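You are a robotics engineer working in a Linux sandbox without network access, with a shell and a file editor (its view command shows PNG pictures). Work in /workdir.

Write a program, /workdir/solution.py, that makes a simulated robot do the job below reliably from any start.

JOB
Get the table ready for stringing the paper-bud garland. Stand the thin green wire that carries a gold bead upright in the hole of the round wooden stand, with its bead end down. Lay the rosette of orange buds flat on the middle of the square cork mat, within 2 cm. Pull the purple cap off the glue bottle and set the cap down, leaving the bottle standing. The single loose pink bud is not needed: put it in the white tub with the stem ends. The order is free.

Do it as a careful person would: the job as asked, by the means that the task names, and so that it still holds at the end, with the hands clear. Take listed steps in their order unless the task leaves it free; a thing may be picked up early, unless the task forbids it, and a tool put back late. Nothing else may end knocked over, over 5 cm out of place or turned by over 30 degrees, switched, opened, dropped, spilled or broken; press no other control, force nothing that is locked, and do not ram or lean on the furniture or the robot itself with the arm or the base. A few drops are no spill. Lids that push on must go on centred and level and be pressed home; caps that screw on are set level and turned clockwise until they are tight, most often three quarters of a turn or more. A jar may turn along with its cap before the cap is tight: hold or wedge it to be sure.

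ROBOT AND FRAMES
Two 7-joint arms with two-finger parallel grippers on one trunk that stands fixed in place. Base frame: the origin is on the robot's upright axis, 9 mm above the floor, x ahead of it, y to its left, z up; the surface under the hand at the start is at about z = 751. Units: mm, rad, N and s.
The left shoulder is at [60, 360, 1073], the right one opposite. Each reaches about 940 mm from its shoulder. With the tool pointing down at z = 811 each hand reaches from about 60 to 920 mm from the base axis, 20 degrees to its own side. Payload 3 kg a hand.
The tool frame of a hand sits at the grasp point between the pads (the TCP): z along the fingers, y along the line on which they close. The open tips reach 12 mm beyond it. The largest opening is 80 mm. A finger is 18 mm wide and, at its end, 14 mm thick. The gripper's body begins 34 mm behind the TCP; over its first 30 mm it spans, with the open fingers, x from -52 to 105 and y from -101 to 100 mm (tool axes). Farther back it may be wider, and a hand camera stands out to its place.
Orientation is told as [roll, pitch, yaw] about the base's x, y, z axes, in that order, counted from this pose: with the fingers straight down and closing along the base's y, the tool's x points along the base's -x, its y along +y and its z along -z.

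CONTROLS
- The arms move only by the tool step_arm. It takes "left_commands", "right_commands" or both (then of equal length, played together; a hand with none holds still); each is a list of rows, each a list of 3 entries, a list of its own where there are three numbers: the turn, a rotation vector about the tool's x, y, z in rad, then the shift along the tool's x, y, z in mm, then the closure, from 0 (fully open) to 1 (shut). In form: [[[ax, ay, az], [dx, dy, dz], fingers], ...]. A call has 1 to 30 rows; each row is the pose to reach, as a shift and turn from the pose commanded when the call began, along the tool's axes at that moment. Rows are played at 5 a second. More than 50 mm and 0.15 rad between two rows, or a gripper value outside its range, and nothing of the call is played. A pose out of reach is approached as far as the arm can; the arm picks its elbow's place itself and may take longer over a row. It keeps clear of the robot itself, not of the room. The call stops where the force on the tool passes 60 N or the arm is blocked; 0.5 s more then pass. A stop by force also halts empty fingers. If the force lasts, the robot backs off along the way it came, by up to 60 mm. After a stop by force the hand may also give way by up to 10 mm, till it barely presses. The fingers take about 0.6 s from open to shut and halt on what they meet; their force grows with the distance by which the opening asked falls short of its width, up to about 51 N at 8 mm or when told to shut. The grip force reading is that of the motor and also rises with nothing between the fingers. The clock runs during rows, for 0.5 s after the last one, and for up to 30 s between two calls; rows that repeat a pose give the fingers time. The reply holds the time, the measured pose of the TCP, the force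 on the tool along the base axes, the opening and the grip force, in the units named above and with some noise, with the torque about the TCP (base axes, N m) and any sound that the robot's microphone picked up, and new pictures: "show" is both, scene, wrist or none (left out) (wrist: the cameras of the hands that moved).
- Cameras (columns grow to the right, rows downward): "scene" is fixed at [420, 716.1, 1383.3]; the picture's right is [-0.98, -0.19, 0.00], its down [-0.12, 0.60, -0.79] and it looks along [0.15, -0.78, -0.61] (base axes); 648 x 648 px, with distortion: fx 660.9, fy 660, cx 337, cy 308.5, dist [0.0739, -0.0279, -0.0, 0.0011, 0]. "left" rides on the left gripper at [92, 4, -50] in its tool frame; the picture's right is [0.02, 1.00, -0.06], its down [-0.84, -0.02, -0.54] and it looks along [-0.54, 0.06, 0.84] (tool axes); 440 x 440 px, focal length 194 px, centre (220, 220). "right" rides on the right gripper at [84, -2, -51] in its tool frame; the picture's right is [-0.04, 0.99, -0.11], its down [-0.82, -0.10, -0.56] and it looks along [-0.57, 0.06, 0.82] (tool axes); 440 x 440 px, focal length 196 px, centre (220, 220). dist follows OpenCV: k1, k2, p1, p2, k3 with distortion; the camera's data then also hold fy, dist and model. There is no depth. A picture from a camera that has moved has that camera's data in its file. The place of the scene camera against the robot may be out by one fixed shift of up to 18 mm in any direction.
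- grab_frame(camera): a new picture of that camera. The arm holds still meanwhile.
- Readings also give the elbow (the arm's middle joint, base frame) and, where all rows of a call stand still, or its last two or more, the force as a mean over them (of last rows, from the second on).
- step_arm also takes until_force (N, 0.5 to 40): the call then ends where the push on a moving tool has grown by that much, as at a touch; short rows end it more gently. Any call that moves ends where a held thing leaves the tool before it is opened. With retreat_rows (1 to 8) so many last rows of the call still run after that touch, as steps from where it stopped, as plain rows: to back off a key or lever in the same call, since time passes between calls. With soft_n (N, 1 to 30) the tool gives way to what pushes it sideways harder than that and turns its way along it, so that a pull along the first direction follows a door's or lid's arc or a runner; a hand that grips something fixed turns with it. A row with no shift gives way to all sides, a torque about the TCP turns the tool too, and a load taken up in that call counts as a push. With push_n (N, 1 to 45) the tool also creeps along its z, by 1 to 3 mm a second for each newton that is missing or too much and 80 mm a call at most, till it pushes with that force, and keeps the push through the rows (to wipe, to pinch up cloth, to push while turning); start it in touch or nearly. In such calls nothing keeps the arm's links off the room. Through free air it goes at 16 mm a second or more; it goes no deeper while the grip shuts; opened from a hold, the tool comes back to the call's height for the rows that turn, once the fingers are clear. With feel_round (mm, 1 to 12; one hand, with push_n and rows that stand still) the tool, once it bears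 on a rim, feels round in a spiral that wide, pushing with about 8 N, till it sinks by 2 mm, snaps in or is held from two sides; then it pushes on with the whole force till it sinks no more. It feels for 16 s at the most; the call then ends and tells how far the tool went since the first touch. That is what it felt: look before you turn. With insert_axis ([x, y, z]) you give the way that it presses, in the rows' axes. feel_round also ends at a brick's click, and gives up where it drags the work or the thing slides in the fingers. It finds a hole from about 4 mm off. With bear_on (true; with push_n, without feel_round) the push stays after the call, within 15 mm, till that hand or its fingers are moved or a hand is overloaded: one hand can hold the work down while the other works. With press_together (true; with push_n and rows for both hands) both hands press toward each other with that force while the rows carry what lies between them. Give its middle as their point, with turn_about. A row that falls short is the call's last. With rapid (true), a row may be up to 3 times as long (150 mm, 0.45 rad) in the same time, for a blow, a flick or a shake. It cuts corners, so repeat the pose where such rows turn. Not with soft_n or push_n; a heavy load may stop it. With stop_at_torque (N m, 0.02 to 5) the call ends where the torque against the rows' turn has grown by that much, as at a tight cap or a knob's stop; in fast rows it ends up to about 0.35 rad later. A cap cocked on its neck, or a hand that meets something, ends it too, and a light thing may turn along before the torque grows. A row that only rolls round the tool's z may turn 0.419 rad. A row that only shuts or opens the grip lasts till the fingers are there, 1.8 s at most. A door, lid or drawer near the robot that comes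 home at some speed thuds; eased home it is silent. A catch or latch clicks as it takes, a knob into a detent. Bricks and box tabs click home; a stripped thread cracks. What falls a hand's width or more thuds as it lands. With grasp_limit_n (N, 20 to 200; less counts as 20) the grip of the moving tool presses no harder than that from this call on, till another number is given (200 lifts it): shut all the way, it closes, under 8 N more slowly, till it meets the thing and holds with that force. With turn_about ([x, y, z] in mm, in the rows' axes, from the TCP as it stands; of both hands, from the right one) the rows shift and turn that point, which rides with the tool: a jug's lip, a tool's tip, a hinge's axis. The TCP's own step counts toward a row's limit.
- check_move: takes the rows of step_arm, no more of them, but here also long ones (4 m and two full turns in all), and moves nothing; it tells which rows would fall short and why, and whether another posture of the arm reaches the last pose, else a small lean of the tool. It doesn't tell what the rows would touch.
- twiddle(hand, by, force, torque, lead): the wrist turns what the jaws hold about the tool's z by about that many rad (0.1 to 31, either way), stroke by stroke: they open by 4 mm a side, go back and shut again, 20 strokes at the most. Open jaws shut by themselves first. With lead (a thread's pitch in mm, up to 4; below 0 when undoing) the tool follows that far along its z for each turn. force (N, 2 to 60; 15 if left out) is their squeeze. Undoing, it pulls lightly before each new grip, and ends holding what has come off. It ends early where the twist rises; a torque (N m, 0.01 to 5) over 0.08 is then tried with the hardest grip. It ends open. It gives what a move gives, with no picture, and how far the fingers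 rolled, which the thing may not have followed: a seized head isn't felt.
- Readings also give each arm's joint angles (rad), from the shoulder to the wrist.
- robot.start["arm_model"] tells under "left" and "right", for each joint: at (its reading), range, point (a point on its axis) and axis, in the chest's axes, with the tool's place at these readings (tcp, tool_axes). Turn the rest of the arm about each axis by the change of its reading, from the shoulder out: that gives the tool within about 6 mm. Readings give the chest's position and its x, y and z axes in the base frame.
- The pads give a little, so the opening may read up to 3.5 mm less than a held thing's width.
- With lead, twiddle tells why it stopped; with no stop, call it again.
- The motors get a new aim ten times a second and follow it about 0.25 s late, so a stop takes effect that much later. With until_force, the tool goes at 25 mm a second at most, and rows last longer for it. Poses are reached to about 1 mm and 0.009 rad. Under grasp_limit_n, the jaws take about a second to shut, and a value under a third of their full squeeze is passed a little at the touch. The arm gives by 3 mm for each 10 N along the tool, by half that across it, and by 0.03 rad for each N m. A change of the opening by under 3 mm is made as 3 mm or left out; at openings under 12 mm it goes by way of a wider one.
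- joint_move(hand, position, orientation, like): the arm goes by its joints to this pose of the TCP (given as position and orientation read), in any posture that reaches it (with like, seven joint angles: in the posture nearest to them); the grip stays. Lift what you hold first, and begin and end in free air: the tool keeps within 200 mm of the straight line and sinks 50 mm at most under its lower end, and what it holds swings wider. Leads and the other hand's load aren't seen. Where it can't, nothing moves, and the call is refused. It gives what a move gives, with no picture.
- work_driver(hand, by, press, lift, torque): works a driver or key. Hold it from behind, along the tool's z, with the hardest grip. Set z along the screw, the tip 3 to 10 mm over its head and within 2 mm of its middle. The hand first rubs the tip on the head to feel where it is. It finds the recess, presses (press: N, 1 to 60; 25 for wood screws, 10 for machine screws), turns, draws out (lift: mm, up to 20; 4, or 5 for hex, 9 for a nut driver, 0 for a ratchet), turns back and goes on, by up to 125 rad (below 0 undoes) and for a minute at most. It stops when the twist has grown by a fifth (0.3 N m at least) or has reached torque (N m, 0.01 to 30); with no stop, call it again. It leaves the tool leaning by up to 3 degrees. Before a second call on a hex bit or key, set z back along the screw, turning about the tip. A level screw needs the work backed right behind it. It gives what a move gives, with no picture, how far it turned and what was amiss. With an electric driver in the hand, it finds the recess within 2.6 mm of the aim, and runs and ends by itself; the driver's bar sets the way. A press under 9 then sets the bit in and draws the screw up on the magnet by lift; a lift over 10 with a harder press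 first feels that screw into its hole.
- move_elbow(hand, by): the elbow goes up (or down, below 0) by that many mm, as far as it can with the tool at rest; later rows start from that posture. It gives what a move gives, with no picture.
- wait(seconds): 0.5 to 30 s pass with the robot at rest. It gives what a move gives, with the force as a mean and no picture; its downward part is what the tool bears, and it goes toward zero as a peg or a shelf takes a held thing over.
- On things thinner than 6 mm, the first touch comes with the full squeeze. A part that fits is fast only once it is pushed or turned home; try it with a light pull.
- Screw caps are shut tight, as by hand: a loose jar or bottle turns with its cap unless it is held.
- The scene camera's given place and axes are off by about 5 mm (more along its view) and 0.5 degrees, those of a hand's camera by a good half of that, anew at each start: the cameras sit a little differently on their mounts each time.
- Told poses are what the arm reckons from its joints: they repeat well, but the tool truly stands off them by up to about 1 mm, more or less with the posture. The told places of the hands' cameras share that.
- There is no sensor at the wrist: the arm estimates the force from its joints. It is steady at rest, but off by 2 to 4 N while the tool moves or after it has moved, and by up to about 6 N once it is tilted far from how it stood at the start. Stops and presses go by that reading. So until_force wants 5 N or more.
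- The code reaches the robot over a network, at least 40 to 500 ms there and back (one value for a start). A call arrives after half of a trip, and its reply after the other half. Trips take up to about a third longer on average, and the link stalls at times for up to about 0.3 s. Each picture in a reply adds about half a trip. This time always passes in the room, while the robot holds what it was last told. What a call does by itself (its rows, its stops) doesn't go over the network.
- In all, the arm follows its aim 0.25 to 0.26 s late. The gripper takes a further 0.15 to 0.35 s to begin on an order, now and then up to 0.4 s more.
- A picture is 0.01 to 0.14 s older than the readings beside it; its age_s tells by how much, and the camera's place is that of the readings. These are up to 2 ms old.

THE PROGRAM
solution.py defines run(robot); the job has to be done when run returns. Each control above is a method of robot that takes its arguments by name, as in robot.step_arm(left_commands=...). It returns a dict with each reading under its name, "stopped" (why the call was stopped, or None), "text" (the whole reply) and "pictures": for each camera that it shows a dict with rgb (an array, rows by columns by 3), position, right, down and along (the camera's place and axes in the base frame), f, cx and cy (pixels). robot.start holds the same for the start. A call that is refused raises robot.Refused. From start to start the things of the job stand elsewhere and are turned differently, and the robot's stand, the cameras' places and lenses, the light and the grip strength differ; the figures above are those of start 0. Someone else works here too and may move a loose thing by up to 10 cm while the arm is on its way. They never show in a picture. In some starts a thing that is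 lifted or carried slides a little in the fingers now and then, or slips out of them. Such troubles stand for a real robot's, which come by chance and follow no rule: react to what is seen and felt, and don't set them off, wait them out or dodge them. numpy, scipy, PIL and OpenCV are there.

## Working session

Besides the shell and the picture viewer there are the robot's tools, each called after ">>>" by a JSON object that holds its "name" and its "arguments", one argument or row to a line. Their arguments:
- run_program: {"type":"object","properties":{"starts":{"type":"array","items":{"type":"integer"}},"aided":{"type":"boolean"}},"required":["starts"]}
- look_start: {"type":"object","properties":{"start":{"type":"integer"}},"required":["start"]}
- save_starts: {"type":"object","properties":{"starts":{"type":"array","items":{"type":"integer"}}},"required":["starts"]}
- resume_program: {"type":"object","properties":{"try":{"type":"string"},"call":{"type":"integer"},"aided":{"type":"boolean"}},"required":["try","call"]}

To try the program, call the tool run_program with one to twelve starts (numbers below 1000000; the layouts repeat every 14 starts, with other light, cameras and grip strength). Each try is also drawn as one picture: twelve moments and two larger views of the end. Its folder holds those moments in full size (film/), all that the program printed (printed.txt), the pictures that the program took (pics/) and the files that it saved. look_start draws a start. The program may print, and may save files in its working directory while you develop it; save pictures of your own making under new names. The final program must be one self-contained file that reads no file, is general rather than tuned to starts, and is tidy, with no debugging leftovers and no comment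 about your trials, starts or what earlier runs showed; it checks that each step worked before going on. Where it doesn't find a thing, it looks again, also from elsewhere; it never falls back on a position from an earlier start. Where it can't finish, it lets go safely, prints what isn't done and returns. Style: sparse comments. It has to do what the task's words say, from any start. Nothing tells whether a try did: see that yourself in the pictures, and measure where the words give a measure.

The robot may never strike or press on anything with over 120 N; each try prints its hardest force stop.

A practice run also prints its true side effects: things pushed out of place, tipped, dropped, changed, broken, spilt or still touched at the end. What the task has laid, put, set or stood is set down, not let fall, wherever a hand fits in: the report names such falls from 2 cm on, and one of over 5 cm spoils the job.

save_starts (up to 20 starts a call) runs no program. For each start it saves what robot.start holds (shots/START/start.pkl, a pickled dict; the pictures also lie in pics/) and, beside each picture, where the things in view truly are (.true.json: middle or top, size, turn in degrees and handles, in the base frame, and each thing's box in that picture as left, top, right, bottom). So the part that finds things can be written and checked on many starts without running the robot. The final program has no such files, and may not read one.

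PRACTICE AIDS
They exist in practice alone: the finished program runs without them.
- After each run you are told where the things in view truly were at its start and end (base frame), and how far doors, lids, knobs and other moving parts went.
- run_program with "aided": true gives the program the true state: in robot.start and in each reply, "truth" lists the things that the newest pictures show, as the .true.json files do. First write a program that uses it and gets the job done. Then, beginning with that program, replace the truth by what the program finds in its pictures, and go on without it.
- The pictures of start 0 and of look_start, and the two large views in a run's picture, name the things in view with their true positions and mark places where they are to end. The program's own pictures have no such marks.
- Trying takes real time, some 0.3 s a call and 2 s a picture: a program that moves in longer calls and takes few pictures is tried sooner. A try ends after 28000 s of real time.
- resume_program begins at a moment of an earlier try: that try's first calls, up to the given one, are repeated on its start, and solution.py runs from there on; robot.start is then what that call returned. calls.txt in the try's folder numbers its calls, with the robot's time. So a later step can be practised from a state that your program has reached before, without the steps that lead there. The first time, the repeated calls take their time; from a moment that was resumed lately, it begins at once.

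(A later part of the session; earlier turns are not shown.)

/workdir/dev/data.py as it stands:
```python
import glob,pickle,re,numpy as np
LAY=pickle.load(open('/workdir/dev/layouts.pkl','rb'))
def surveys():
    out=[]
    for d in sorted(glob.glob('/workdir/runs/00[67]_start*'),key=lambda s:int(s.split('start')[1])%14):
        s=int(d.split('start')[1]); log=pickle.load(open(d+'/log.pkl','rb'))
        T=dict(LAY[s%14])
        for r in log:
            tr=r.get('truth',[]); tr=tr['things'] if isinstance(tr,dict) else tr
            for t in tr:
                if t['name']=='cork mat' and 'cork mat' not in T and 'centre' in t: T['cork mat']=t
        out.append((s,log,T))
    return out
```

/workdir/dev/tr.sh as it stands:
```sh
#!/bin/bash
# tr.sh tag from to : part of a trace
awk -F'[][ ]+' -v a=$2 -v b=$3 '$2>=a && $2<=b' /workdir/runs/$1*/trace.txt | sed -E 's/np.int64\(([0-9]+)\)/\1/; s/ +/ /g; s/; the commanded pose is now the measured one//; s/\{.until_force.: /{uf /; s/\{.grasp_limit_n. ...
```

View /workdir/runs/053_start154/film.png

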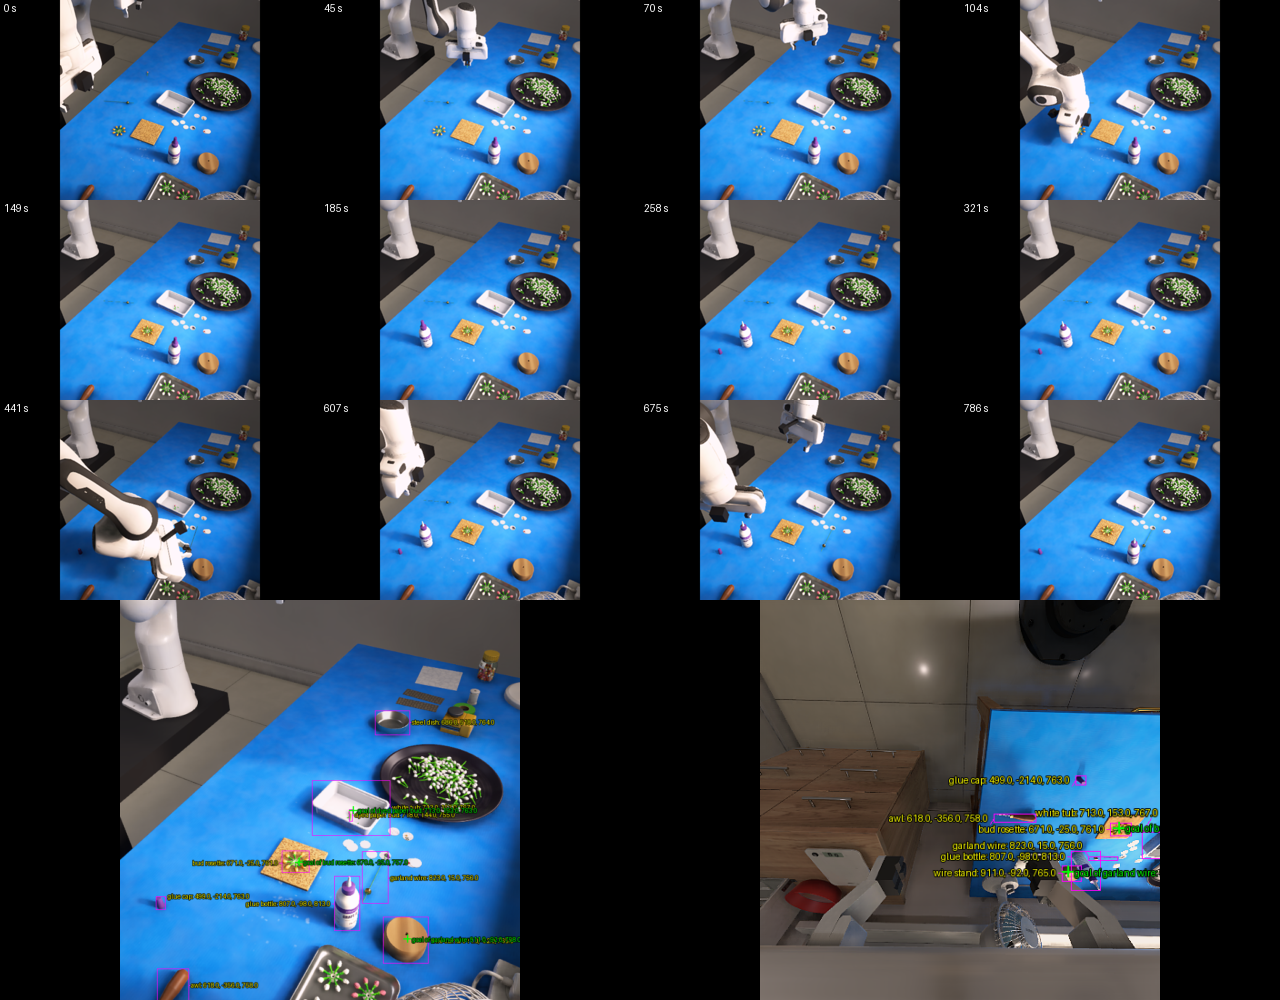

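```bash
cd /workdir && for d in runs/04[4-9]* runs/05*; do [ -f $d/trace.txt ] || continue; n=$(basename $d); s=${n##*start}; c=$(grep -c ">> carry_bottle" $d/trace.txt); a=$(grep -c ">> move_bottle_aside" $d/trace.txt); p=$(grep "PRINT Could" $d/trace.txt | sed -E 's/^\[ *([0-9]+) +[0-9]+\] PRINT Could not ([a-z]+) the ([a-z]+)[^:]*: (.*)/\1:\3:\4/; s/the (left|right) hand stopped.*left the tool/LEFT/' | cut -c1-44 | head -5 | tr '\n' '|'); echo "$n L$((${s%%_*} % 14)) c$c a$a $p"; done 2>&1 | cut -c1-200
```

```text
044_start14 L0 c2 a0 
044_start16 L2 c3 a0 82:cap:the bottle is not where it was.|255:bottle:the bottle is not where it was.|
044_start22 L8 c0 a0 65:rosette:LEFT.|
044_start23 L9 c2 a1 
044_start32 L4 c0 a0 
045_start7 L7 c0 a0 51:cap:LEFT.|
046_start101 L3 c0 a0 
046_start102 L4 c0 a0 
046_start103 L5 c0 a0 
046_start104 L6 c5 a3 111:cap:LEFT.|140:cap:there is no room to set the cap down|242:wire:LEFT.|
046_start105 L7 c0 a0 115:cap:the cap is out of reach.|
046_start106 L8 c0 a0 
046_start107 L9 c2 a1 
046_start108 L10 c0 a0 
046_start109 L11 c1 a0 95:cap:the left hand stopped in row 3 (left |131:cap:there is no room to set the cap down|162:cap:LEFT.|
046_start110 L12 c2 a0 83:cap:LEFT.|110:cap:LEFT.|165:cap:LEFT.|194:cap:LEFT.|
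046_start111 L13 c2 a0 260:wire:the wire does not find the hole.|322:wire:the wire does not stand.|363:wire:the wire is not to be seen.|399:wire:the wire is not to be seen.|435:wire:the wire is not to
046_start113 L1 c2 a0 56:rosette:the rosette did not come up with |81:rosette:the rosette did not come up with |106:rosette:the rosette did not come up with|131:rosette:the rosette did not come up wit
047_start104 L6 c2 a0 119:cap:the right hand stopped in row 3 (rig|
047_start105 L7 c0 a0 62:rosette:the rosette did not come up with |
047_start109 L11 c0 a0 
047_start110 L12 c2 a0 
047_start111 L13 c2 a0 
047_start113 L1 c2 a0 
048_start112 L0 c2 a0 
048_start114 L2 c2 a0 
048_start115 L3 c0 a0 
048_start116 L4 c0 a0 
048_start117 L5 c2 a1 125:wire:the wire has slipped in the fingers|153:wire:LEFT.|197:wire:LEFT.|
048_start118 L6 c3 a0 189:bottle:LEFT.|
048_start119 L7 c0 a0 
048_start120 L8 c0 a0 
048_start121 L9 c2 a1 175:wire:the left hand stopped in row 5 (lef|209:wire:the left hand stopped in row 5 (lef|243:wire:the left hand stopped in row 5 (lef|277:wire:the left hand stopped in row 5 (le
048_start122 L10 c0 a0 
048_start123 L11 c0 a0 
048_start124 L12 c2 a0 59:rosette:the rosette did not come up with |157:wire:the left hand stopped in row 5 (lef|
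049_start121 L9 c0 a0 
050_start112 L0 c2 a0 
050_start114 L2 c2 a0 
050_start116 L4 c0 a0 
050_start117 L5 c0 a0 154:wire:the wire has slipped in the fingers|203:wire:the wire has slipped in the fingers|252:wire:the wire has slipped in the fingers|301:wire:the wire has slipped in the finger
050_start121 L9 c2 a1 
050_start124 L12 c2 a0 
051_start125 L13 c2 a0 
051_start126 L0 c2 a0 252:wire:the wire has slipped in the fingers|299:wire:the wire has slipped in the fingers|334:wire:LEFT.|
051_start127 L1 c2 a0 
051_start128 L2 c2 a0 
051_start129 L3 c0 a0 276:wire:the wire does not find the hole.|
051_start130 L4 c0 a0 
051_start131 L5 c0 a0 62:rosette:LEFT.|94:rosette:the rosette did not come up with |347:wire:the wire does not find the hole.|
051_start132 L6 c2 a0 
051_start133 L7 c0 a0 
051_start134 L8 c0 a0 
051_start135 L9 c2 a1 
051_start136 L10 c0 a0 
052_start129 L3 c0 a0 
052_start131 L5 c0 a0 62:rosette:the jaws closed too far.|
052_start137 L11 c0 a0 
052_start138 L12 c2 a0 
052_start139 L13 c2 a0 
052_start140 L0 c2 a0 
052_start141 L1 c2 a0 
052_start142 L2 c2 a0 
052_start143 L3 c0 a0 
052_start144 L4 c0 a0 13:pink:no hand can bring the bud to its pla|
052_start145 L5 c0 a0 
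052_start146 L6 c2 a0 
053_start147 L7 c0 a0 
053_start148 L8 c0 a0 68:rosette:the jaws closed too far.|
053_start149 L9 c2 a1 
053_start150 L10 c0 a0 
053_start151 L11 c0 a0 
053_start152 L12 c2 a0 213:bottle:LEFT.|257:bottle:the bottle is not to be seen.|296:bottle:the bottle is not to be seen.|333:bottle:the bottle is not to be seen.|370:bottle:the bottle is not to be se
053_start153 L13 c2 a0 
053_start154 L0 c2 a0 166:wire:LEFT.|260:wire:the wire has slipped in the fingers|318:wire:the wire has slipped in the fingers|358:wire:LEFT.|373:wire:no hand can bring the wire to its p|
053_start155 L1 c2 a0 
053_start156 L2 c2 a0 
053_start157 L3 c0 a0 
053_start158 L4 c0 a0 148:wire:LEFT.|226:wire:LEFT.|
```

```bash
cd /workdir && cat dev/mkres.py dev/mk.py; sed -n 1,60p dev/offline.py
```

```text
"""mkres.py TAG CALL TAIL: solution + debug + embedded state of that run + an experiment"""
import sys,base64,zlib,subprocess; sys.path.insert(0,'/workdir/dev')
from offline import *
tag,call,tail=sys.argv[1],int(sys.argv[2]),sys.argv[3]
R=Run(tag); st=R.state[max(n for n in R.state if n<=call)]
gf=R.dir+'/ground.pkl'
g=pickle.load(open(gf,'rb')) if os.path.exists(gf) else None
g=pickle.loads(zlib.decompress(g[max(n for n in g if n<=call)])) if g else G[int(tag.split('start')[1])%14][1]
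model=pickle.load(open('/workdir/shots/%d/start.pkl'%(int(tag.split('start')[1])%14),'rb'))['arm_model']
blob=base64.b64encode(zlib.compress(pickle.dumps((st,g,model)))).decode()
subprocess.run(['python','/workdir/dev/mk.py','x_debug'])
open('/workdir/solution.py','a').write('''
def resumed(robot):
    import base64,zlib
    st,g,model=_pickle.loads(zlib.decompress(base64.b64decode(%r)))
    for k,v in st['readings'].items(): robot.start.setdefault(k,v)
    robot.start.setdefault('arm_model',model)
    r=_Robot(robot); r.truth.update(st['truth']); r.note(robot.start); j=Job(r); _JOB.append(j); sc=j.scene
    sc.table,sc.felt,sc.mounts=st['table'],True,st['mounts']; sc.marks=[None]
    sc.things.update({k:Thing(**v) for k,v in st['things'].items()}); sc.seen=set(sc.things); sc.placed.update(st.get('placed',()))
    sc.ground=Ground.__new__(Ground); sc.ground.__dict__.update(g)
    for a in j.arms:
        o=j.other(a); P=sc.station(o,*PARKED); a.opening=a.gap
        a.parked_neighbour=cKDTree(np.vstack([P.place(HAND_POINTS),o.chain.link_points(o.chain.solve(P,HOME_JOINTS)[None])[0]]))
    return j,r
'''%blob+open('/workdir/dev/'+tail+'.py').read())
import sys,glob
src=''.join(open(f).read() for f in sorted(glob.glob('/workdir/dev/src/*.py')))
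for t in sys.argv[1:]:
    if t!='final': src+='\n\n'+open('/workdir/dev/'+t+'.py').read()
open('/workdir/solution.py','w').write(src)
print(len(src.splitlines()),'lines')
import sys; sys.path.insert(0,'/workdir/dev')
from load import *
import pickle,os
F={'cork mat':'mat','white tub':'tub','wire stand':'stand','glue bottle':'bottle','bud rosette':'rosette','dyed paper bud':'bud','garland wire':'wire'}
def things_of(T):
    out={}
    for n,k in F.items():
        t=T[n]; c=np.array(t['centre'][:2]); yaw=t['yaw']
        if k=='wire': yaw+=90; c=c+43*heading(yaw)
        if k=='bud': c=c-11*heading(yaw)
        out[k]=Thing(k,c,yaw)
    return out
def _grounds():
    f='/workdir/dev/grounds.pkl'
    if not os.path.exists(f):
        out={}
        for s,log,T in surveys():
            V=[View(p,c,np.zeros(6)) for r in log for c,p in r['pictures'].items() if c!='scene']
            out[s%14]=(T,Ground(V,T['white tub']['foot_top_z'][0],things_of(T).values()).__dict__)
        pickle.dump(out,open(f,'wb'))
    return pickle.load(open(f,'rb'))
G=_grounds()
def job(lay):
    T,g=G[lay]
    class Rb: start=pickle.load(open('/workdir/shots/%d/start.pkl'%lay,'rb'))
    j=Job(Rb); sc=j.scene; sc.table=T['white tub']['foot_top_z'][0]; sc.ground=Ground.__new__(Ground); sc.ground.__dict__.update(g)
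    sc.things.update(things_of(T))
    for a in j.arms:
        P=sc.station(a,*PARKED); Rb.start[a.side+'_joint angles']=a.chain.solve(P,HOME_JOINTS); Rb.start[a.side+'_position']=P.position
    Rb.start['left_orientation']=Rb.start['right_orientation']=[0,0,0]
    for a in j.arms: a.parked_neighbour=cKDTree(j.other(a).outline())
    return j
def show(p): return '   -  ' if not p else '%s%5.0f'%(p.arm.side[0],p.cost)
if __name__=='__main__':
    for lay in range(14):
        j=job(lay); out=[]
        for k in('bud','rosette'): out+=[k[:3]]+[show(j.grasp_plan(a,k)) for a in j.arms]
        out+=['mat']+[show(j.laying_plan(a,'mat','rosette')) for a in j.arms]
        j.things['rosette'].xy=j.things['mat'].xy
        out+=['wire']+[show(j.slant_plan(a,'wire')) for a in j.arms]+['nb']+[show(j.slant_plan(a,'wire','bottle')) for a in j.arms]
        out+=['thr']+[show(j.threading_plan(a,'wire')) for a in j.arms]+['nb']+[show(j.threading_plan(a,'wire','bottle')) for a in j.arms]
        out+=['cap',show(j.uncapping_plan([j.things['bottle'].xy],[0]))]
        print('%2d'%lay,*out)
def job_at(tag,call):
    import zlib
    R=Run(tag); st=R.state[max(n for n in R.state if n<=call)]; j=job(int(tag.split('start')[1])%14); sc=j.scene
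    g=pickle.load(open(R.dir+'/ground.pkl','rb')); sc.ground.__dict__.update(pickle.loads(zlib.decompress(g[max(n for n in g if n<=call)])))
    sc.ground.heights=sc.ground.heights.clip(0,CLUTTER_HEIGHT)
    sc.table=st['table']; sc.things.clear(); sc.things.update({k:Thing(**v) for k,v in st['things'].items()}); sc.placed.update(st['placed'])
    j.link.readings=dict(j.link.readings,**st['readings'])
    return j
```

```bash
cd /workdir && for d in runs/05*; do n=$(basename $d); g=$(grep -E "grasp_limit_n.: 200.* gap 1[01]\.[0-9] " $d/trace.txt | tail -1 | sed -E 's/.*gap ([0-9.]+) ([0-9.]+).*/\2/'); s=$(grep "PRINT Could" $d/trace.txt | grep -cE "wire.*(slipped|left the)"); echo -n "${n##*start}:$g/$s  "; done; echo; for t in 053_start154 053_start158; do echo $t; dev/tr.sh $t 140 360 150 | grep -E "inhand|PRINT|left the" | grep -v "cap\|bottle" | awk '{k=$0; sub(/.*inhand/,"",k); print}' | cut -c1-110 | head -60; done
```

```text
112:17.2/0  114:18.2/0  116:34.3/0  117:51.2/10  121:50.3/0  124:47.4/0  125:19.8/0  126:47.0/3  127:37.5/0  128:38.7/0  129:33.7/0  130:17.0/0  131:20.8/0  132:42.3/0  133:47.0/0  134:58.0/0  135:55.4/0  136:36.1/0  129:20.2/0  131:20.2/0  137:66.3/0  138:57.0/0  139:51.0/0  140:36.8/0  141:38.8/0  142:43.3/0  143:60.0/0  144:65.9/0  145:53.8/0  146:44.1/0  147:46.5/0  148:49.3/0  149:47.5/0  150:54.9/0  151:53.9/0  152:17.6/0  153:16.1/0  154:19.7/4  155:38.9/0  156:66.6/0  157:32.6/0  158:58.6/2  
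053_start154
166 r 5 [517.7 79.8 813.1] gap 0.0 16.9 F [ 1.8 0.6 -1.8] stopped in row 5 (right hand): the held thing left t
166 truth wire [472.0, 68.0, 755.0] -74.0 93 inhand [-4. 2.3 74.7]
166 PRINT Could not stand the wire in its hole: the right hand stopped in row 5 (right hand): the held thing l
197 truth wire [472.0, 68.0, 802.0] -73.0 93 inhand [25.7 0. 37.9]
198 truth wire [472.0, 68.0, 832.0] -73.0 93 inhand [25.3 -0.1 37.8]
199 truth wire [607.0, 19.0, 817.0] -32.0 114 inhand [26.4 -0.3 37.8]
200 truth wire [860.0, -10.0, 828.0] 72.0 96 inhand [22.6 -0. 40.4]
201 truth wire [860.0, -10.0, 809.0] 72.0 96 inhand [22.7 -0.1 40.2]
202 truth wire [861.0, -10.0, 809.0] 73.0 96 inhand [23.5 -0.4 40.7]
204 truth wire [879.0, -3.0, 764.0] 73.0 96 inhand [23.2 -0.1 41.2]
205 truth wire [867.0, -42.0, 763.0] 72.0 96 inhand [23.3 -0.7 40.4]
206 truth wire [869.0, -34.0, 763.0] 72.0 96 inhand [22.8 -0.8 40.9]
207 truth wire [869.0, -35.0, 808.0] 72.0 96 inhand [23.6 0.2 40.8]
209 truth wire [869.0, -35.0, 833.0] 72.0 96 inhand [23.1 0.4 40.7]
210 truth wire [612.0, 12.0, 793.0] -33.0 118 inhand [22.4 -0.7 41.8]
211 truth wire [472.0, 67.0, 795.0] -74.0 96 inhand [22.4 -0.7 41.4]
212 truth wire [472.0, 68.0, 775.0] -74.0 96 inhand [22.1 -0.6 41.9]
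213 truth wire [472.0, 68.0, 755.0] -74.0 93 inhand [23.9 -0.2 40. ]
243 truth wire [472.0, 68.0, 803.0] -74.0 93 inhand [41.6 0.3 -8. ]
244 truth wire [473.0, 66.0, 862.0] -74.0 93 inhand [41.7 -0.4 -7.2]
245 truth wire [679.0, 14.0, 885.0] -158.0 63 inhand [43.4 0.4 -2.4]
246 truth wire [830.0, -73.0, 910.0] 143.0 17 inhand [42.8 -0. -1.6]
247 truth wire [864.0, -100.0, 913.0] 132.0 6 inhand [42.7 0.1 -1.8]
248 truth wire [865.0, -100.0, 896.0] 132.0 6 inhand [42.6 0.2 -1. ]
249 truth wire [863.0, -101.0, 895.0] 132.0 6 inhand [42.8 0.1 -2.2]
251 truth wire [889.0, -93.0, 858.0] 132.0 6 inhand [43.2 -0.3 -1.7]
253 truth wire [918.0, -88.0, 860.0] 132.0 6 inhand [42.8 0.3 -2. ]
254 truth wire [918.0, -87.0, 858.0] 132.0 6 inhand [42.9 0.3 -1.6]
255 truth wire [918.0, -88.0, 859.0] 132.0 6 inhand [42.6 0.2 -1.8]
256 truth wire [918.0, -87.0, 858.0] 132.0 6 inhand [42.7 0.3 -1.5]
257 truth wire [918.0, -87.0, 849.0] 132.0 7 inhand [43. 0.6 -1.6]
258 truth wire [918.0, -87.0, 855.0] 132.0 7 inhand [43. -0.1 -0.8]
259 truth wire [891.0, -93.0, 858.0] 132.0 7 inhand [42.5 0.4 -0.5]
260 PRINT Could not stand the wire in its hole: the wire has slipped in the fingers.
262 truth wire [890.0, -93.0, 883.0] 132.0 7 inhand [42.7 -0. -1.1]
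263 truth wire [735.0, 2.0, 849.0] -175.0 55 inhand [43.2 0.6 -0.9]
264 truth wire [506.0, 63.0, 797.0] -88.0 99 inhand [42.8 0.3 -0.6]
265 truth wire [474.0, 69.0, 794.0] -75.0 100 inhand [42.3 0.1 -1.2]
266 truth wire [474.0, 68.0, 774.0] -75.0 100 inhand [42.8 0.1 -1.1]
267 truth wire [473.0, 68.0, 755.0] -74.0 93 inhand [41.7 -0.1 -5.7]
296 truth wire [473.0, 68.0, 802.0] -74.0 93 inhand [42.2 -0.1 -7.5]
297 truth wire [474.0, 67.0, 863.0] -74.0 93 inhand [41.1 0.4 -7.9]
298 truth wire [758.0, -37.0, 901.0] -179.0 39 inhand [42.9 0.4 -4.9]
299 truth wire [866.0, -115.0, 915.0] 148.0 4 inhand [43.1 0.5 -4.5]
300 truth wire [866.0, -116.0, 898.0] 148.0 4 inhand [43.5 0.5 -5.2]
301 truth wire [866.0, -115.0, 897.0] 148.0 4 inhand [42.9 0.2 -4.2]
303 truth wire [889.0, -102.0, 859.0] 148.0 4 inhand [43.1 0.2 -4.8]
305 truth wire [916.0, -87.0, 861.0] 148.0 4 inhand [42.8 -0.3 -5. ]
306 truth wire [915.0, -87.0, 859.0] 148.0 4 inhand [42.9 -0.3 -4.7]
307 truth wire [916.0, -87.0, 849.0] 148.0 5 inhand [43.1 0.3 -4.4]
308 truth wire [916.0, -87.0, 857.0] 148.0 5 inhand [42.9 0.7 -4.5]
309 truth wire [890.0, -102.0, 859.0] 148.0 5 inhand [43.3 0.4 -4. ]
311 truth wire [917.0, -87.0, 861.0] 148.0 5 inhand [43.2 0.2 -4.4]
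312 truth wire [918.0, -86.0, 859.0] 148.0 5 inhand [43.3 0.4 -4. ]
313 truth wire [917.0, -87.0, 861.0] 148.0 5 inhand [43.3 0.5 -4.2]
314 truth wire [918.0, -86.0, 859.0] 148.0 5 inhand [43.2 -0.1 -3.7]
315 truth wire [919.0, -86.0, 849.0] 148.0 6 inhand [43.9 0.4 -3.5]
316 truth wire [919.0, -86.0, 857.0] 148.0 6 inhand [43.4 0.9 -3.4]
317 truth wire [891.0, -101.0, 860.0] 148.0 6 inhand [44.1 0.9 -3. ]
318 PRINT Could not stand the wire in its hole: the wire has slipped in the fingers.
053_start158
148 r 5 [531.4 56. 827.7] gap 0.0 40.9 F [ 1.3 0.9 -0.9] stopped in row 4 (right hand): the held thing left th
148 truth wire [486.0, 52.0, 771.0] -85.0 93 inhand [-4.2 -0.6 72.6]
148 PRINT Could not stand the wire in its hole: the right hand stopped in row 4 (right hand): the held thing l
179 truth wire [486.0, 52.0, 818.0] -85.0 93 inhand [27. 0.1 38.8]
180 truth wire [620.0, 31.0, 813.0] -129.0 103 inhand [26.8 -0.7 39.2]
181 truth wire [777.0, -7.0, 819.0] 179.0 100 inhand [26.9 -0.2 39.4]
182 truth wire [894.0, -58.0, 827.0] 139.0 93 inhand [26.8 0.1 38.8]
183 truth wire [894.0, -58.0, 829.0] 139.0 92 inhand [26.7 -0.3 38.3]
185 truth wire [909.0, -52.0, 783.0] 139.0 93 inhand [27.1 -0.8 38.5]
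186 truth wire [883.0, -27.0, 782.0] 139.0 93 inhand [26.9 -0.9 39.2]
187 truth wire [888.0, -33.0, 782.0] 139.0 93 inhand [26.3 -0.6 38.7]
188 truth wire [889.0, -33.0, 827.0] 139.0 93 inhand [26.4 -0.1 39. ]
190 truth wire [889.0, -32.0, 852.0] 139.0 93 inhand [27.3 -0.7 39. ]
191 truth wire [733.0, 21.0, 831.0] -167.0 103 inhand [27. -0.3 38.6]
192 truth wire [583.0, 44.0, 818.0] -117.0 102 inhand [26.8 -0.3 38.6]
193 truth wire [487.0, 52.0, 816.0] -85.0 93 inhand [26.7 -0.1 38.5]
194 truth wire [485.0, 52.0, 795.0] -85.0 93 inhand [26.9 0.1 38.2]
195 truth wire [485.0, 52.0, 770.0] -85.0 93 inhand [26.1 -0.2 38.9]
225 truth wire [484.0, 53.0, 817.0] -84.0 93 inhand [43.3 -0.4 -8.3]
226 l 0 JM-OFF [0.7, 0.8, -0.3, 1.7, 1.3, 0.4, 0.8] 0.88 [543.3 60.4 828.1] gap 0.0 45.5 stopped (left hand): 
226 truth wire [491.0, 54.0, 771.0] -84.0 93 inhand [70.4 4.9 32.5]
226 PRINT Could not stand the wire in its hole: the left hand stopped (left hand): the held thing left the too
257 truth wire [490.0, 54.0, 817.0] -84.0 93 inhand [43.7 -1.2 -7.9]
258 truth wire [737.0, 44.0, 879.0] 7.0 48 inhand [43.1 0.2 -7.5]
259 truth wire [843.0, 71.0, 908.0] 45.0 13 inhand [43.3 0.2 -7.4]
260 truth wire [875.0, 86.0, 914.0] 54.0 0 inhand [43.3 -0.1 -8.1]
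263 truth wire [884.0, 61.0, 876.0] 54.0 0 inhand [42.5 0.4 -7.7]
265 truth wire [896.0, 37.0, 878.0] 54.0 0 inhand [42.6 -0.4 -7.6]
266 truth wire [895.0, 37.0, 876.0] 54.0 0 inhand [42. -0. -8.2]
267 truth wire [895.0, 36.0, 878.0] 54.0 0 inhand [43. 0.6 -7.6]
268 truth wire [895.0, 37.0, 850.0] 54.0 0 inhand [42.2 0.1 -8.2]
270 truth wire [895.0, 36.0, 851.0] 54.0 0 inhand [42.5 0.5 -7.6]
287 PRINT The table is ready.
```

```bash
cd /workdir && sed -n 1,278p dev/src/c_find.py
```

```text
# ---------------------------------------------------------------- finding the things

@dataclass
class Thing:
    kind: str
    xy: np.ndarray
    yaw: float = 0.
    base: float = 0.
    score: float = 1.
    lying: bool = False
    view: View = field(default=None, repr=False)

    def agrees(self, other):
        parallel = not self.lying or abs(heading(self.yaw) @ heading(other.yaw)) > .9
        return norm(self.xy - other.xy) < 25 and self.lying == other.lying and parallel

    def covers(self, xy, size):
        return (abs((xy - self.xy) @ turn('z', self.yaw)[:2, :2]) < np.divide(size, 2)).all(-1)


def bed(view, xy, known):
    """The height and the colour of what a small thing would lie on at that place."""
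    if 'tub' in known and known['tub'].covers(xy, np.subtract(TUB_SIZE, 8)):
        return TUB_FLOOR, np.maximum(view.pale, view.blue)
    if 'mat' in known and known['mat'].covers(xy, MAT_SIDE + 6):
        return MAT_TOP, np.maximum(view.warm, view.blue)
    return 0, view.blue


def corner_yaw(view, xy, z, folds, radius):
    cover = view.read(view.solid, at(xy + circles(radius + np.array([-4, 0, 4]), 72), z)).mean(0)
    return -np.degrees(np.angle(np.fft.fft(cover)[folds])) / folds


def last_known(kind, known):
    return [(known[kind].xy, known[kind].yaw)] if kind in known else []


def find_mat(view, table, known):
    shape, z = np.vstack([slab((MAT_SIDE, MAT_SIDE), height) for height in (0, MAT_TOP)]), table + MAT_TOP
    guesses = [(xy, corner_yaw(view, xy, z, 4, 58) + 45) for xy in view.islands(z, 40, 62)]
    for xy, yaw in guesses + last_known('mat', known):
        if view.read(view.warm, at(xy + circles((33, 40)), z)).mean() > .45:
            xy, yaw, score = view.fit([(shape, view.solid)], xy, table, yaw)
            yield Thing('mat', xy, yaw, 0, score)


def find_tub(view, table, known):
    """Its shaded walls may look like the cloth. Cloth beside both long sides tells it from a wider tray."""
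    rim, z = slab(TUB_SIZE, TUB_TOP, 12), table + TUB_TOP
    shape = np.vstack([rim, slab(np.subtract(TUB_SIZE, 22), 0, 12)])
    flank = square(1, 7) * (8, 48) + (TUB_SIZE[0] / 2 + 15, 0)
    guesses = [(xy, corner_yaw(view, xy, z, 2, 66) + 90) for xy in view.islands(z - 8, 42, 74)]
    for xy, yaw in guesses + last_known('tub', known):
        if view.read(view.pale, at(xy + circles((15, 25, 35)), z)).mean() > .5:
            xy, yaw, _ = whole = view.fit([(shape, view.solid)], xy, table, yaw, (18, 14, 8, 4, 3))
            xy, yaw, score = max(whole, view.fit([(rim, view.pale)], xy, table, yaw), key=lambda fit: fit[2])
            cloth = view.read(view.blue, at([flank, -flank], 0.) @ turn('z', -yaw) + at(xy, z)).mean(1).min()
            yield Thing('tub', xy, yaw, 0, score * (.6 + .4 * ramp(cloth, .03, .15)))


def find_stand(view, table, known):
    shape = lathe(((STAND_RADIUS, 0), (STAND_RADIUS, STAND_TOP)))
    for xy in view.islands(table + STAND_TOP / 2, 28, 48) + [xy for xy, _ in last_known('stand', known)]:
        xy, _, score = view.fit([(shape, view.solid)], xy, table)
        top = at(xy + circles((10, 16, 22, 28)), table + STAND_TOP)
        light = view.read(view.light, top)
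        plain = np.mean(abs(light - np.median(light)) < .25 * np.median(light))
        yield Thing('stand', xy, 0, 0, score * ramp(plain, .4, .8) * (.7 + .3 * view.read(view.warm, top).mean()))


def find_bottle(view, table, known):
    for top, height in ((COLLAR_PROFILE + CAP_PROFILE, 103), (COLLAR_PROFILE, 96)):
        parts = [(lathe(BODY_PROFILE), view.solid), (lathe(top), view.violet)]
        for middle, _ in view.spots(view.violet, table + height, 100, 1200):
            xy, _, score = view.fit(parts, view.on_plane(middle, table + height), table, reaches=(8, 5, 3))
            yield Thing('bottle', xy, 0, 0, score)


def likeness(outline, pixels):
    """How well two convex shapes in a picture cover each other, whatever their place and size."""
    hulls = []
    for points in (outline, (pixels[:, None] + circles(.4, 4)).reshape(-1, 2)):
        hull = cv2.convexHull(points.astype(np.float32))
        area, x, y = (cv2.moments(hull)[k] + 1e-6 for k in ('m00', 'm10', 'm01'))
        hulls.append(((hull - [x / area, y / area]) * 100 / np.sqrt(area)).astype(np.float32))
    return cv2.intersectConvexConvex(*hulls)[0] / 100 ** 2


def find_cap(view, table, known):
    """A cap that is off its bottle; if it lies, the yaw points toward its open end."""
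    shape = lathe(CAP_PROFILE) - (BOTTLE_TOP - CAP_LENGTH / 2) * UP
    for middle, pixels in view.spots(view.violet, table + CAP_RADIUS, 50, 420):
        colour = ramp(sample(view.purple, pixels).mean(), .05, .25)
        base, ground = bed(view, view.on_plane(middle, table + CAP_RADIUS), known)
        if 'bottle' in known:
            axis = at(known['bottle'].xy, table) + np.outer(np.arange(0, BOTTLE_TOP, 8), UP) - view.origin
            if norm(np.cross(axis, view.ray(middle))).min() < BOTTLE_RADIUS + 2:
                continue
        for lying, height, yaws in ((False, CAP_LENGTH / 2, [0]), (True, CAP_RADIUS, range(0, 360, 5))):
            z = table + base + height
            xy = view.on_plane(middle, z)
            fit, yaw = max((likeness(view.project(shape @ turn('y', 90 * lying) @ turn('z', -yaw) + at(xy, z)), pixels),
                            yaw) for yaw in yaws)
            fit += .04 * (lying == ('cap' in known and known['cap'].lying))
            around = view.read(ground, at(xy + circles((18, 22)), z)).mean()
            yield Thing('cap', xy, yaw, base, colour * ramp(around, .1, .6) * ramp(fit, .5, 1), lying)


def rosette_on_cloth(view, xy, z):
    """Goes by the ring of orange heads round the dark stems: place, yaw, score."""
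    for span in (7, 1.6):
        places = xy + square(span, 9)
        red, _, blue = view.read(view.rgb, at(places[:, None, None] + circles((11, 14, 17, 21, 23, 25), 64), z)).T
        rings = (red - blue)[:, 3:].mean(1) - (red + blue)[:, :3].mean(1)
        waves = np.fft.fft(rings, axis=0)[8] / 64
        best = abs(waves).argmax()
        xy = places[best]
    yaw = -np.degrees(np.angle(waves[best])) / 8
    orange = view.read(view.warm, at(xy + np.multiply.outer((21.5, 23.5), heading(yaw + np.arange(8) * 45)), z))
    even = abs(waves[best]) / (rings[:, best].std() + 5)
    return xy, yaw, ramp(orange.mean(), .15, .5) * ramp(even, .2, .5)


def rosette_on_cork(view, xy, z):
    """Goes by the green star, as the heads hardly show on cork: place, yaw, score."""
    greenness = (view.rgb[..., 1] - view.rgb[..., 0]) / (view.rgb[..., :2].sum(2) + 10)
    radii = np.sqrt(np.linspace(2, 21 ** 2, 16))
    for _ in range(4):
        patch = xy + circles(radii, 64)
        star = view.read(greenness, at(patch, z)) - np.median(view.read(greenness, at(xy + circles((28, 31)), z)))
        xy = np.average(patch.reshape(-1, 2), 0, star.clip(1e-6).ravel())
    yaw = -np.degrees(np.angle(np.fft.fft(star[radii > 9].mean(0))[8])) / 8
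    cork = view.read(view.warm, at(xy + circles((24, 27)), z)).mean()
    return xy, yaw, ramp(star[radii < 15].mean(), .03, .09) * ramp(cork, .6, .9)


def find_rosette(view, table, known):
    """The yaw points along one of its eight buds."""
    green = cv2.GaussianBlur(view.read(view.green, at(GRID.xy, table + 6)), (0, 0), 9 / GRID.step)
    for cells in blobs((green >= cv2.dilate(green, disc(5))) & (green > .05)):
        middle = GRID.corner + GRID.step * cells.mean(0)
        base, ground = bed(view, middle, known)
        z = table + base + ROSETTE_TOP / 2
        if view.read(ground, at(middle + circles((34, 38)), z)).mean() < .3:
            continue
        for reader in (rosette_on_cloth, rosette_on_cork)[:1 + (base == MAT_TOP)]:
            xy, yaw, score = reader(view, middle, z)
            around = view.read(ground, at(xy + circles((32, 36)), z)).mean()
            yield Thing('rosette', xy, yaw, base, score * ramp(around, .3, .7))


def apart_from_rosette(xy, known):
    return 'rosette' not in known or norm(xy - known['rosette'].xy) > ROSETTE_RADIUS + 6


def find_bud(view, table, known):
    """The place is that of the head, the yaw points along the stem."""
    yaws = np.arange(0, 360, 4.)
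    for middle, _ in view.spots(view.pink, table + BUD_RADIUS, 8, 160):
        base, ground = bed(view, view.on_plane(middle, table + BUD_RADIUS), known)
        z = table + base + BUD_RADIUS
        xy = view.on_plane(middle, z)
        colours = view.read(view.rgb, at(xy + circles((1, 9, 11, 13, 15, 17, 19, 21), len(yaws)), z))
        red, green, blue = colours.transpose(2, 0, 1) / (colours.max(-1) + 10)
        magenta, stem = (red + blue) / 2 - green, (green - np.maximum(red, blue))[1:].mean(0)
        head = magenta[0].mean() - np.percentile(magenta[1], 85)
        stem -= np.maximum(np.roll(stem, 8), np.roll(stem, -8))
        yaw = bearing(np.maximum(stem - .6 * stem.max(), 0) @ heading(yaws))
        around = view.read(ground, at(xy + circles((11, 15, 20)), z)).mean()
        score = ramp(head, .04, .14) * ramp(stem.max(), .04, .12) * ramp(around, .5, .8)
        score *= ramp(view.read(view.warm, at(xy + circles((.5, 2)), z)).mean(), .7, .3)
        yield Thing('bud', xy, yaw, base, score * apart_from_rosette(xy, known))


def find_wire(view, table, known):
    """The place is that of the bead, the yaw points from the far end toward it."""
    z, yaws = table + BEAD_RADIUS, np.arange(0, 360, .5)
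    run = np.arange(WIRE_STUB + 4, WIRE_LENGTH - WIRE_STUB - 6, 2.)
    heights = z - run[:, None] * WIRE_SLOPE
    for middle, _ in view.spots(view.gold, z, 20, 200):
        xy = view.on_plane(middle, z)
        line, side = xy - circles(run, len(yaws)), heading(yaws + 90) * (1.5 + 1.7 * view.pixel_size(at(xy, z)))
        left, centre, right = (view.read(view.rgb[..., 2], at(line + k * side, heights)) for k in (-1, 0, 1))
        dips = np.clip((np.minimum(left, right) - centre) / (centre + 40), -.1, .15).mean(0)
        dips = ndimage.gaussian_filter1d(dips - np.median(dips), 1, mode='wrap')
        best = dips.argmax()
        around = view.read(view.blue, at(xy + circles((11, 15)), z)).mean()
        along = view.read(view.blue, at(line[:16, best] + [[side[best]], [-side[best]]], z)).mean()
        shine = view.read(view.warm, at(xy + circles((1, 3)), z)).mean()
        score = ramp(dips[best], .008, .035) * ramp(around, .5, .85) * ramp(along, .4, .8) * ramp(shine, 0, .2)
        yield Thing('wire', xy, yaws[best], 0, score * apart_from_rosette(xy, known))


def find_hole(view, table, stand):
    """The place of the dark spot with wood all round it in the middle of the stand; None if the wire hides it."""
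    places = stand.xy + square(7, 57)
    rings = at(places[:, None, None] + circles((.5, 1.2, 2.5, 4.5), 12), table + STAND_TOP)
    red, green = view.read(view.rgb[..., 0], rings), view.read(view.green, rings)
    dark = 1 - red[:, :2].mean((1, 2)) / (np.percentile(red[:, 3] + 255 * green[:, 3], 20, axis=1) + 1)
    dark *= green[:, :2].mean((1, 2)) < .15
    if dark.max() < .35 or green[dark.argmax(), 2].max() > .4:
        return None
    return np.average(places, 0, (dark - .7 * dark.max()).clip(0) * (norm(places - places[dark.argmax()]) < 3))


def find_held_wire(view, bead, way):
    """The tip of the wire in the fingers and the way toward it, or None; bead and way say what is expected.

    The long end runs up the picture, and its width tells how close to the camera it passes.
    """
    red, green, blue = cv2.split(view.rgb)
    root = bead - BEAD_LENGTH / 2 * way
    column, row = view.project(root)

    def pixels(start, slope, rise):
        return np.stack(np.broadcast_arrays(start + slope * rise, row - rise), -1)

    starts, slopes = column + np.arange(-10, 10, .5), np.arange(-.7, .7, .007)
    cover = sample(view.green, pixels(starts[:, None, None], slopes[:, None], np.arange(20, row - 4, 4))).mean(-1)
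    i, k = np.unravel_index(cover.argmax(), cover.shape)
    start, slope, rises = starts[i], slopes[k], np.arange(20, row - 2)
    top = rises[np.cumsum(sample(view.green, pixels(start, slope, rises)) - .6).argmax()]
    if top < .4 * row:
        return None
    into_green = np.tanh(3 * cv2.Sobel(cv2.blur(view.green, (5, 5)), cv2.CV_32F, 1, 0))
    contrast = into_green * norm(cv2.Sobel(view.rgb, cv2.CV_32F, 1, 0))
    for _ in range(2):
        starts, slopes = start + np.arange(-3, 3, .1), slope + np.arange(-.16, .16, .0005)
        ridge = sample(green - np.maximum(red, blue), pixels(starts[:, None], slope, np.arange(15, 45))).mean(1)
        start, sides = starts[ndimage.gaussian_filter1d(ridge, 10, mode='nearest').argmax()], []
        for side in (-1, 1):
            edge = sample(-side * contrast, pixels(start + 1.4 * side, slopes[:, None], np.arange(top / 3, top - 2)))
            sides.append((start + 1.4 * side, slopes[edge.mean(1).argmax()]))
        slope = (sides[0][1] + sides[1][1]) / 2

    left, right, middle = (view.ray(pixels(*line, .75 * top)) for line in (*sides, (start, slope)))
    width = norm(unit(np.cross(left, way)) - unit(np.cross(right, way)))
    upper = view.origin + middle * WIRE_WIDTH / max(width, .01) / norm(np.cross(middle, way))
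    rays = view.ray(pixels(start, slope, np.arange(-11, 11, .25)))
    roots = view.origin + rays * (((root - view.origin) @ way) / (rays @ way))[:, None]
    ahead = unit(roots[-1] - roots[0])
    rings = roots[:, None] + (circles((3.1, 5, 6.6)) @ [ahead, np.cross(way, ahead)])[:, None]
    face, rim, beyond = view.read(np.log(red + 20), rings)
    root = roots[np.argmax(np.percentile(face - rim, 35, axis=1) + .3 * (beyond - rim)[:, np.arange(-4, 5)].mean(1))]
    way = unit(root - upper)
    return root + (WIRE_STUB + BEAD_LENGTH / 2) * way, way


def shows_wire_standing(view, table, stand):
    slopes = at(square(.16, 65), 1.)
    lines = at(stand.xy, table + STAND_TOP) + slopes[:, None, None] * np.linspace(82, 112, 32)[:, None]
    return view.read(view.green, lines).mean(1).max() > .55


@dataclass
class Kind:
    finder: callable
    outline: np.ndarray
    height: int
    margin: int = 2
    symmetry: int = 0
    middle: float = None


KINDS = {
    'mat': Kind(find_mat, slab((MAT_SIDE, MAT_SIDE), 0)[:, :2], MAT_TOP + 1, symmetry=90, middle=MAT_TOP / 2),
    'tub': Kind(find_tub, slab(TUB_SIZE, 0, 12)[:, :2], TUB_TOP + 2, symmetry=180),
    'stand': Kind(find_stand, circles(STAND_RADIUS)[0], STAND_TOP + 2, middle=STAND_TOP / 2),
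    'bottle': Kind(find_bottle, circles(BOTTLE_RADIUS)[0], BOTTLE_TOP + 8, margin=8),
    'rosette': Kind(find_rosette, circles(ROSETTE_RADIUS)[0], 15, symmetry=45, middle=ROSETTE_TOP / 2),
    'bud': Kind(find_bud, np.array([[-3., 0], [26, 0]]), 9, margin=5, symmetry=360, middle=BUD_RADIUS),
    'wire': Kind(find_wire, np.array([[WIRE_STUB, 0.], [WIRE_STUB - WIRE_LENGTH, 0]]), 13, 6, 360, BEAD_RADIUS),
    'cap': Kind(find_cap, circles(10)[0], CAP_LENGTH + 2),
    'standing wire': Kind(None, circles(8)[0], WIRE_LENGTH + 20, margin=8),
}
```

```bash
cd /workdir && for t in 050_start117 051_start126 053_start154; do echo $t; grep -B4 -E "PRINT Could.*wire" runs/$t*/trace.txt | grep -E "truth wire|PRINT" | sed -E 's/ +/ /g' | cut -c1-120; done; cat dev/ev_held2.py; sed -n 1,40p dev/load.py
```

```text
050_start117
[153 289] truth wire [587.0, -101.0, 875.0] -145.0 5 inhand [42.6 0.1 -2.9]
[154 290] PRINT Could not stand the wire in its hole: the wire has slipped in the fingers.
[202 379] truth wire [588.0, -105.0, 878.0] -140.0 1 inhand [44.4 -0.6 -8.3]
[203 379] PRINT Could not stand the wire in its hole: the wire has slipped in the fingers.
[251 463] truth wire [586.0, -100.0, 876.0] -126.0 7 inhand [44.2 -0.3 -2.3]
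[252 463] PRINT Could not stand the wire in its hole: the wire has slipped in the fingers.
[300 544] truth wire [587.0, -105.0, 877.0] -125.0 1 inhand [43.1 -0.6 -8.5]
[301 545] PRINT Could not stand the wire in its hole: the wire has slipped in the fingers.
[339 612] truth wire [404.0, 136.0, 772.0] -83.0 93 
[341 615] truth wire [403.0, 136.0, 772.0] -83.0 93 inhand [60.7 0.3 29.9]
[341 615] PRINT Could not stand the wire in its hole: the right hand stopped in row 4 (right hand): the held thing left 
[382 678] truth wire [589.0, -105.0, 875.0] -126.0 1 inhand [41.8 -0.1 -7. ]
[383 678] PRINT Could not stand the wire in its hole: the wire has slipped in the fingers.
[432 761] truth wire [587.0, -104.0, 877.0] -126.0 1 inhand [43. -0.1 -7.1]
[433 762] PRINT Could not stand the wire in its hole: the wire has slipped in the fingers.
[481 846] truth wire [587.0, -101.0, 876.0] -125.0 5 inhand [43.9 -0. -3.9]
[482 846] PRINT Could not stand the wire in its hole: the wire has slipped in the fingers.
[531 937] truth wire [588.0, -103.0, 877.0] -123.0 2 inhand [43.6 0.4 -6.3]
[532 937] PRINT Could not stand the wire in its hole: the wire has slipped in the fingers.
[581 1022] truth wire [588.0, -105.0, 877.0] -126.0 1 inhand [42.8 -0.2 -8.4]
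[582 1023] PRINT Could not stand the wire in its hole: the wire has slipped in the fingers.
051_start126
[251 556] truth wire [890.0, -93.0, 858.0] 115.0 8 inhand [43.9 -0.8 -2.4]
[252 556] PRINT Could not stand the wire in its hole: the wire has slipped in the fingers.
[298 633] truth wire [892.0, -99.0, 858.0] 131.0 8 inhand [43.6 -0.5 -0.9]
[299 634] PRINT Could not stand the wire in its hole: the wire has slipped in the fingers.
[334 701] truth wire [477.0, 68.0, 755.0] -72.0 93 inhand [63.8 0.1 33.6]
[334 701] PRINT Could not stand the wire in its hole: the right hand stopped in row 5 (right hand): the held thing left 
053_start154
[164 329] truth wire [477.0, 67.0, 755.0] -73.0 93 
[166 332] truth wire [472.0, 68.0, 755.0] -74.0 93 inhand [-4. 2.3 74.7]
[166 332] PRINT Could not stand the wire in its hole: the right hand stopped in row 5 (right hand): the held thing left 
[259 503] truth wire [891.0, -93.0, 858.0] 132.0 7 inhand [42.5 0.4 -0.5]
[260 504] truth wire [890.0, -93.0, 858.0] 132.0 7 
[260 504] PRINT Could not stand the wire in its hole: the wire has slipped in the fingers.
[317 631] truth wire [891.0, -101.0, 860.0] 148.0 6 inhand [44.1 0.9 -3. ]
[318 632] PRINT Could not stand the wire in its hole: the wire has slipped in the fingers.
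[357 708] truth wire [679.0, 11.0, 890.0] -157.0 59 inhand [41.7 0.8 -8.1]
[358 710] truth wire [823.0, 15.0, 756.0] 179.0 93 inhand [-39.8 -75.2 124.6]
[358 710] PRINT Could not stand the wire in its hole: the right hand stopped (right hand): the held thing left the tool.
[373 735] PRINT Could not stand the wire in its hole: no hand can bring the wire to its place.
[394 773] PRINT Could not stand the wire in its hole: no hand can bring the wire to its place.
[402 789] PRINT Could not stand the wire in its hole: no hand can bring the wire to its place.
[411 805] PRINT Could not stand the wire in its hole: no hand can bring the wire to its place.
import sys,time,pickle; sys.path.insert(0,'/workdir/dev')
from load import *
D=pickle.load(open('/workdir/dev/held.pkl','rb')); ims=[]; E=[]
for o in D:
    v=view_of(o['file'],o['mounts']); P=Pose(o['pos'],o['axes']); bead=P.place(BEAD_SEAT[None])[0]; way=P.axes@WIRE_WAY
    A=np.array([unit(at(P.axes[:,2],0.)),P.axes[:,1]]); true=np.degrees(A@unit(o['mid']-bead))
    r=find_held_wire(v,bead,way); e=np.full(2,np.nan) if r is None else np.degrees(A@-r[1])-true
    E.append(e)
    if not norm(e)<3.6: print(o['tag'],o['n'],true.round(1),o['tilt'],e.round(1)); ims.append(v.rgb)
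print(np.nanpercentile(abs(np.array(E)),[50,90,98,100],axis=0))
if ims: sheet(ims[:9],3)
import sys,glob,types; sys.path.insert(0,'/workdir/dev')
from data import *
def build():
    return ''.join(open(f).read() for f in sorted(glob.glob('/workdir/dev/src/*.py')))
_m=types.ModuleType('sol'); sys.modules['sol']=_m
exec(compile(build(),'/workdir/solution.py','exec'),_m.__dict__)
globals().update({k:v for k,v in _m.__dict__.items() if not k.startswith('__')})
sol=_m
import json,os
np.set_printoptions(precision=2,suppress=True,linewidth=170)
def picture(path):
    d=json.load(open(path[:-4]+'.json')); d['rgb']=cv2.imread(path)[...,::-1].copy(); return d
def view_of(path,mounts=None):
    side='left' if 'left' in os.path.basename(path) else 'right'
    v=View(picture(path),side,np.zeros(6) if mounts is None else np.array(mounts[side])); v.name=os.path.basename(path)[:-4]; return v
def run_dir(tag): return sorted(glob.glob('/workdir/runs/'+tag))[0]
def views_of(tag,mounts=None):
    return [view_of(f,mounts) for f in sorted(glob.glob(run_dir(tag)+'/pics/*.png')) if 'scene' not in f and '/000_' not in f]
def crop(v,p,r,size=200):
    q=v.project(np.array(p,float)) if len(p)==3 else p
    return cv2.resize(cv2.getRectSubPix(v.rgb.astype(np.uint8),(2*r,2*r),(float(q[0]),float(q[1]))),(size,size),interpolation=cv2.INTER_CUBIC)
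def sheet(ims,cols,out='a'):
    ims=list(ims)
    while len(ims)%cols: ims.append(ims[0]*0)
    cv2.imwrite('/workdir/view/%s.png'%out,np.vstack([np.hstack(ims[k:k+cols]) for k in range(0,len(ims),cols)])[...,::-1].astype(np.uint8))
import pickle as _pk
class Run:
    """pictures of a traced run, by call number"""
    def __init__(s,tag):
        s.dir=run_dir(tag); s.state=_pk.load(open(s.dir+'/state.pkl','rb'))
        files=sorted(f for f in glob.glob(s.dir+'/pics/*.png') if '/000_' not in f)
        s.files=dict(zip(sorted(s.state),files))
    def view(s,n): return view_of(s.files[n],s.state[n]['mounts'])
    def pose(s,n,side):
        r=s.state[n]['readings']
        return Pose(np.array(r[side+'_position']),Rotation.from_euler('xyz',r[side+'_orientation']).as_matrix()@FINGERS_DOWN)
    def things(s,n): return {k:Thing(**v) for k,v in s.state[n]['things'].items()}
```

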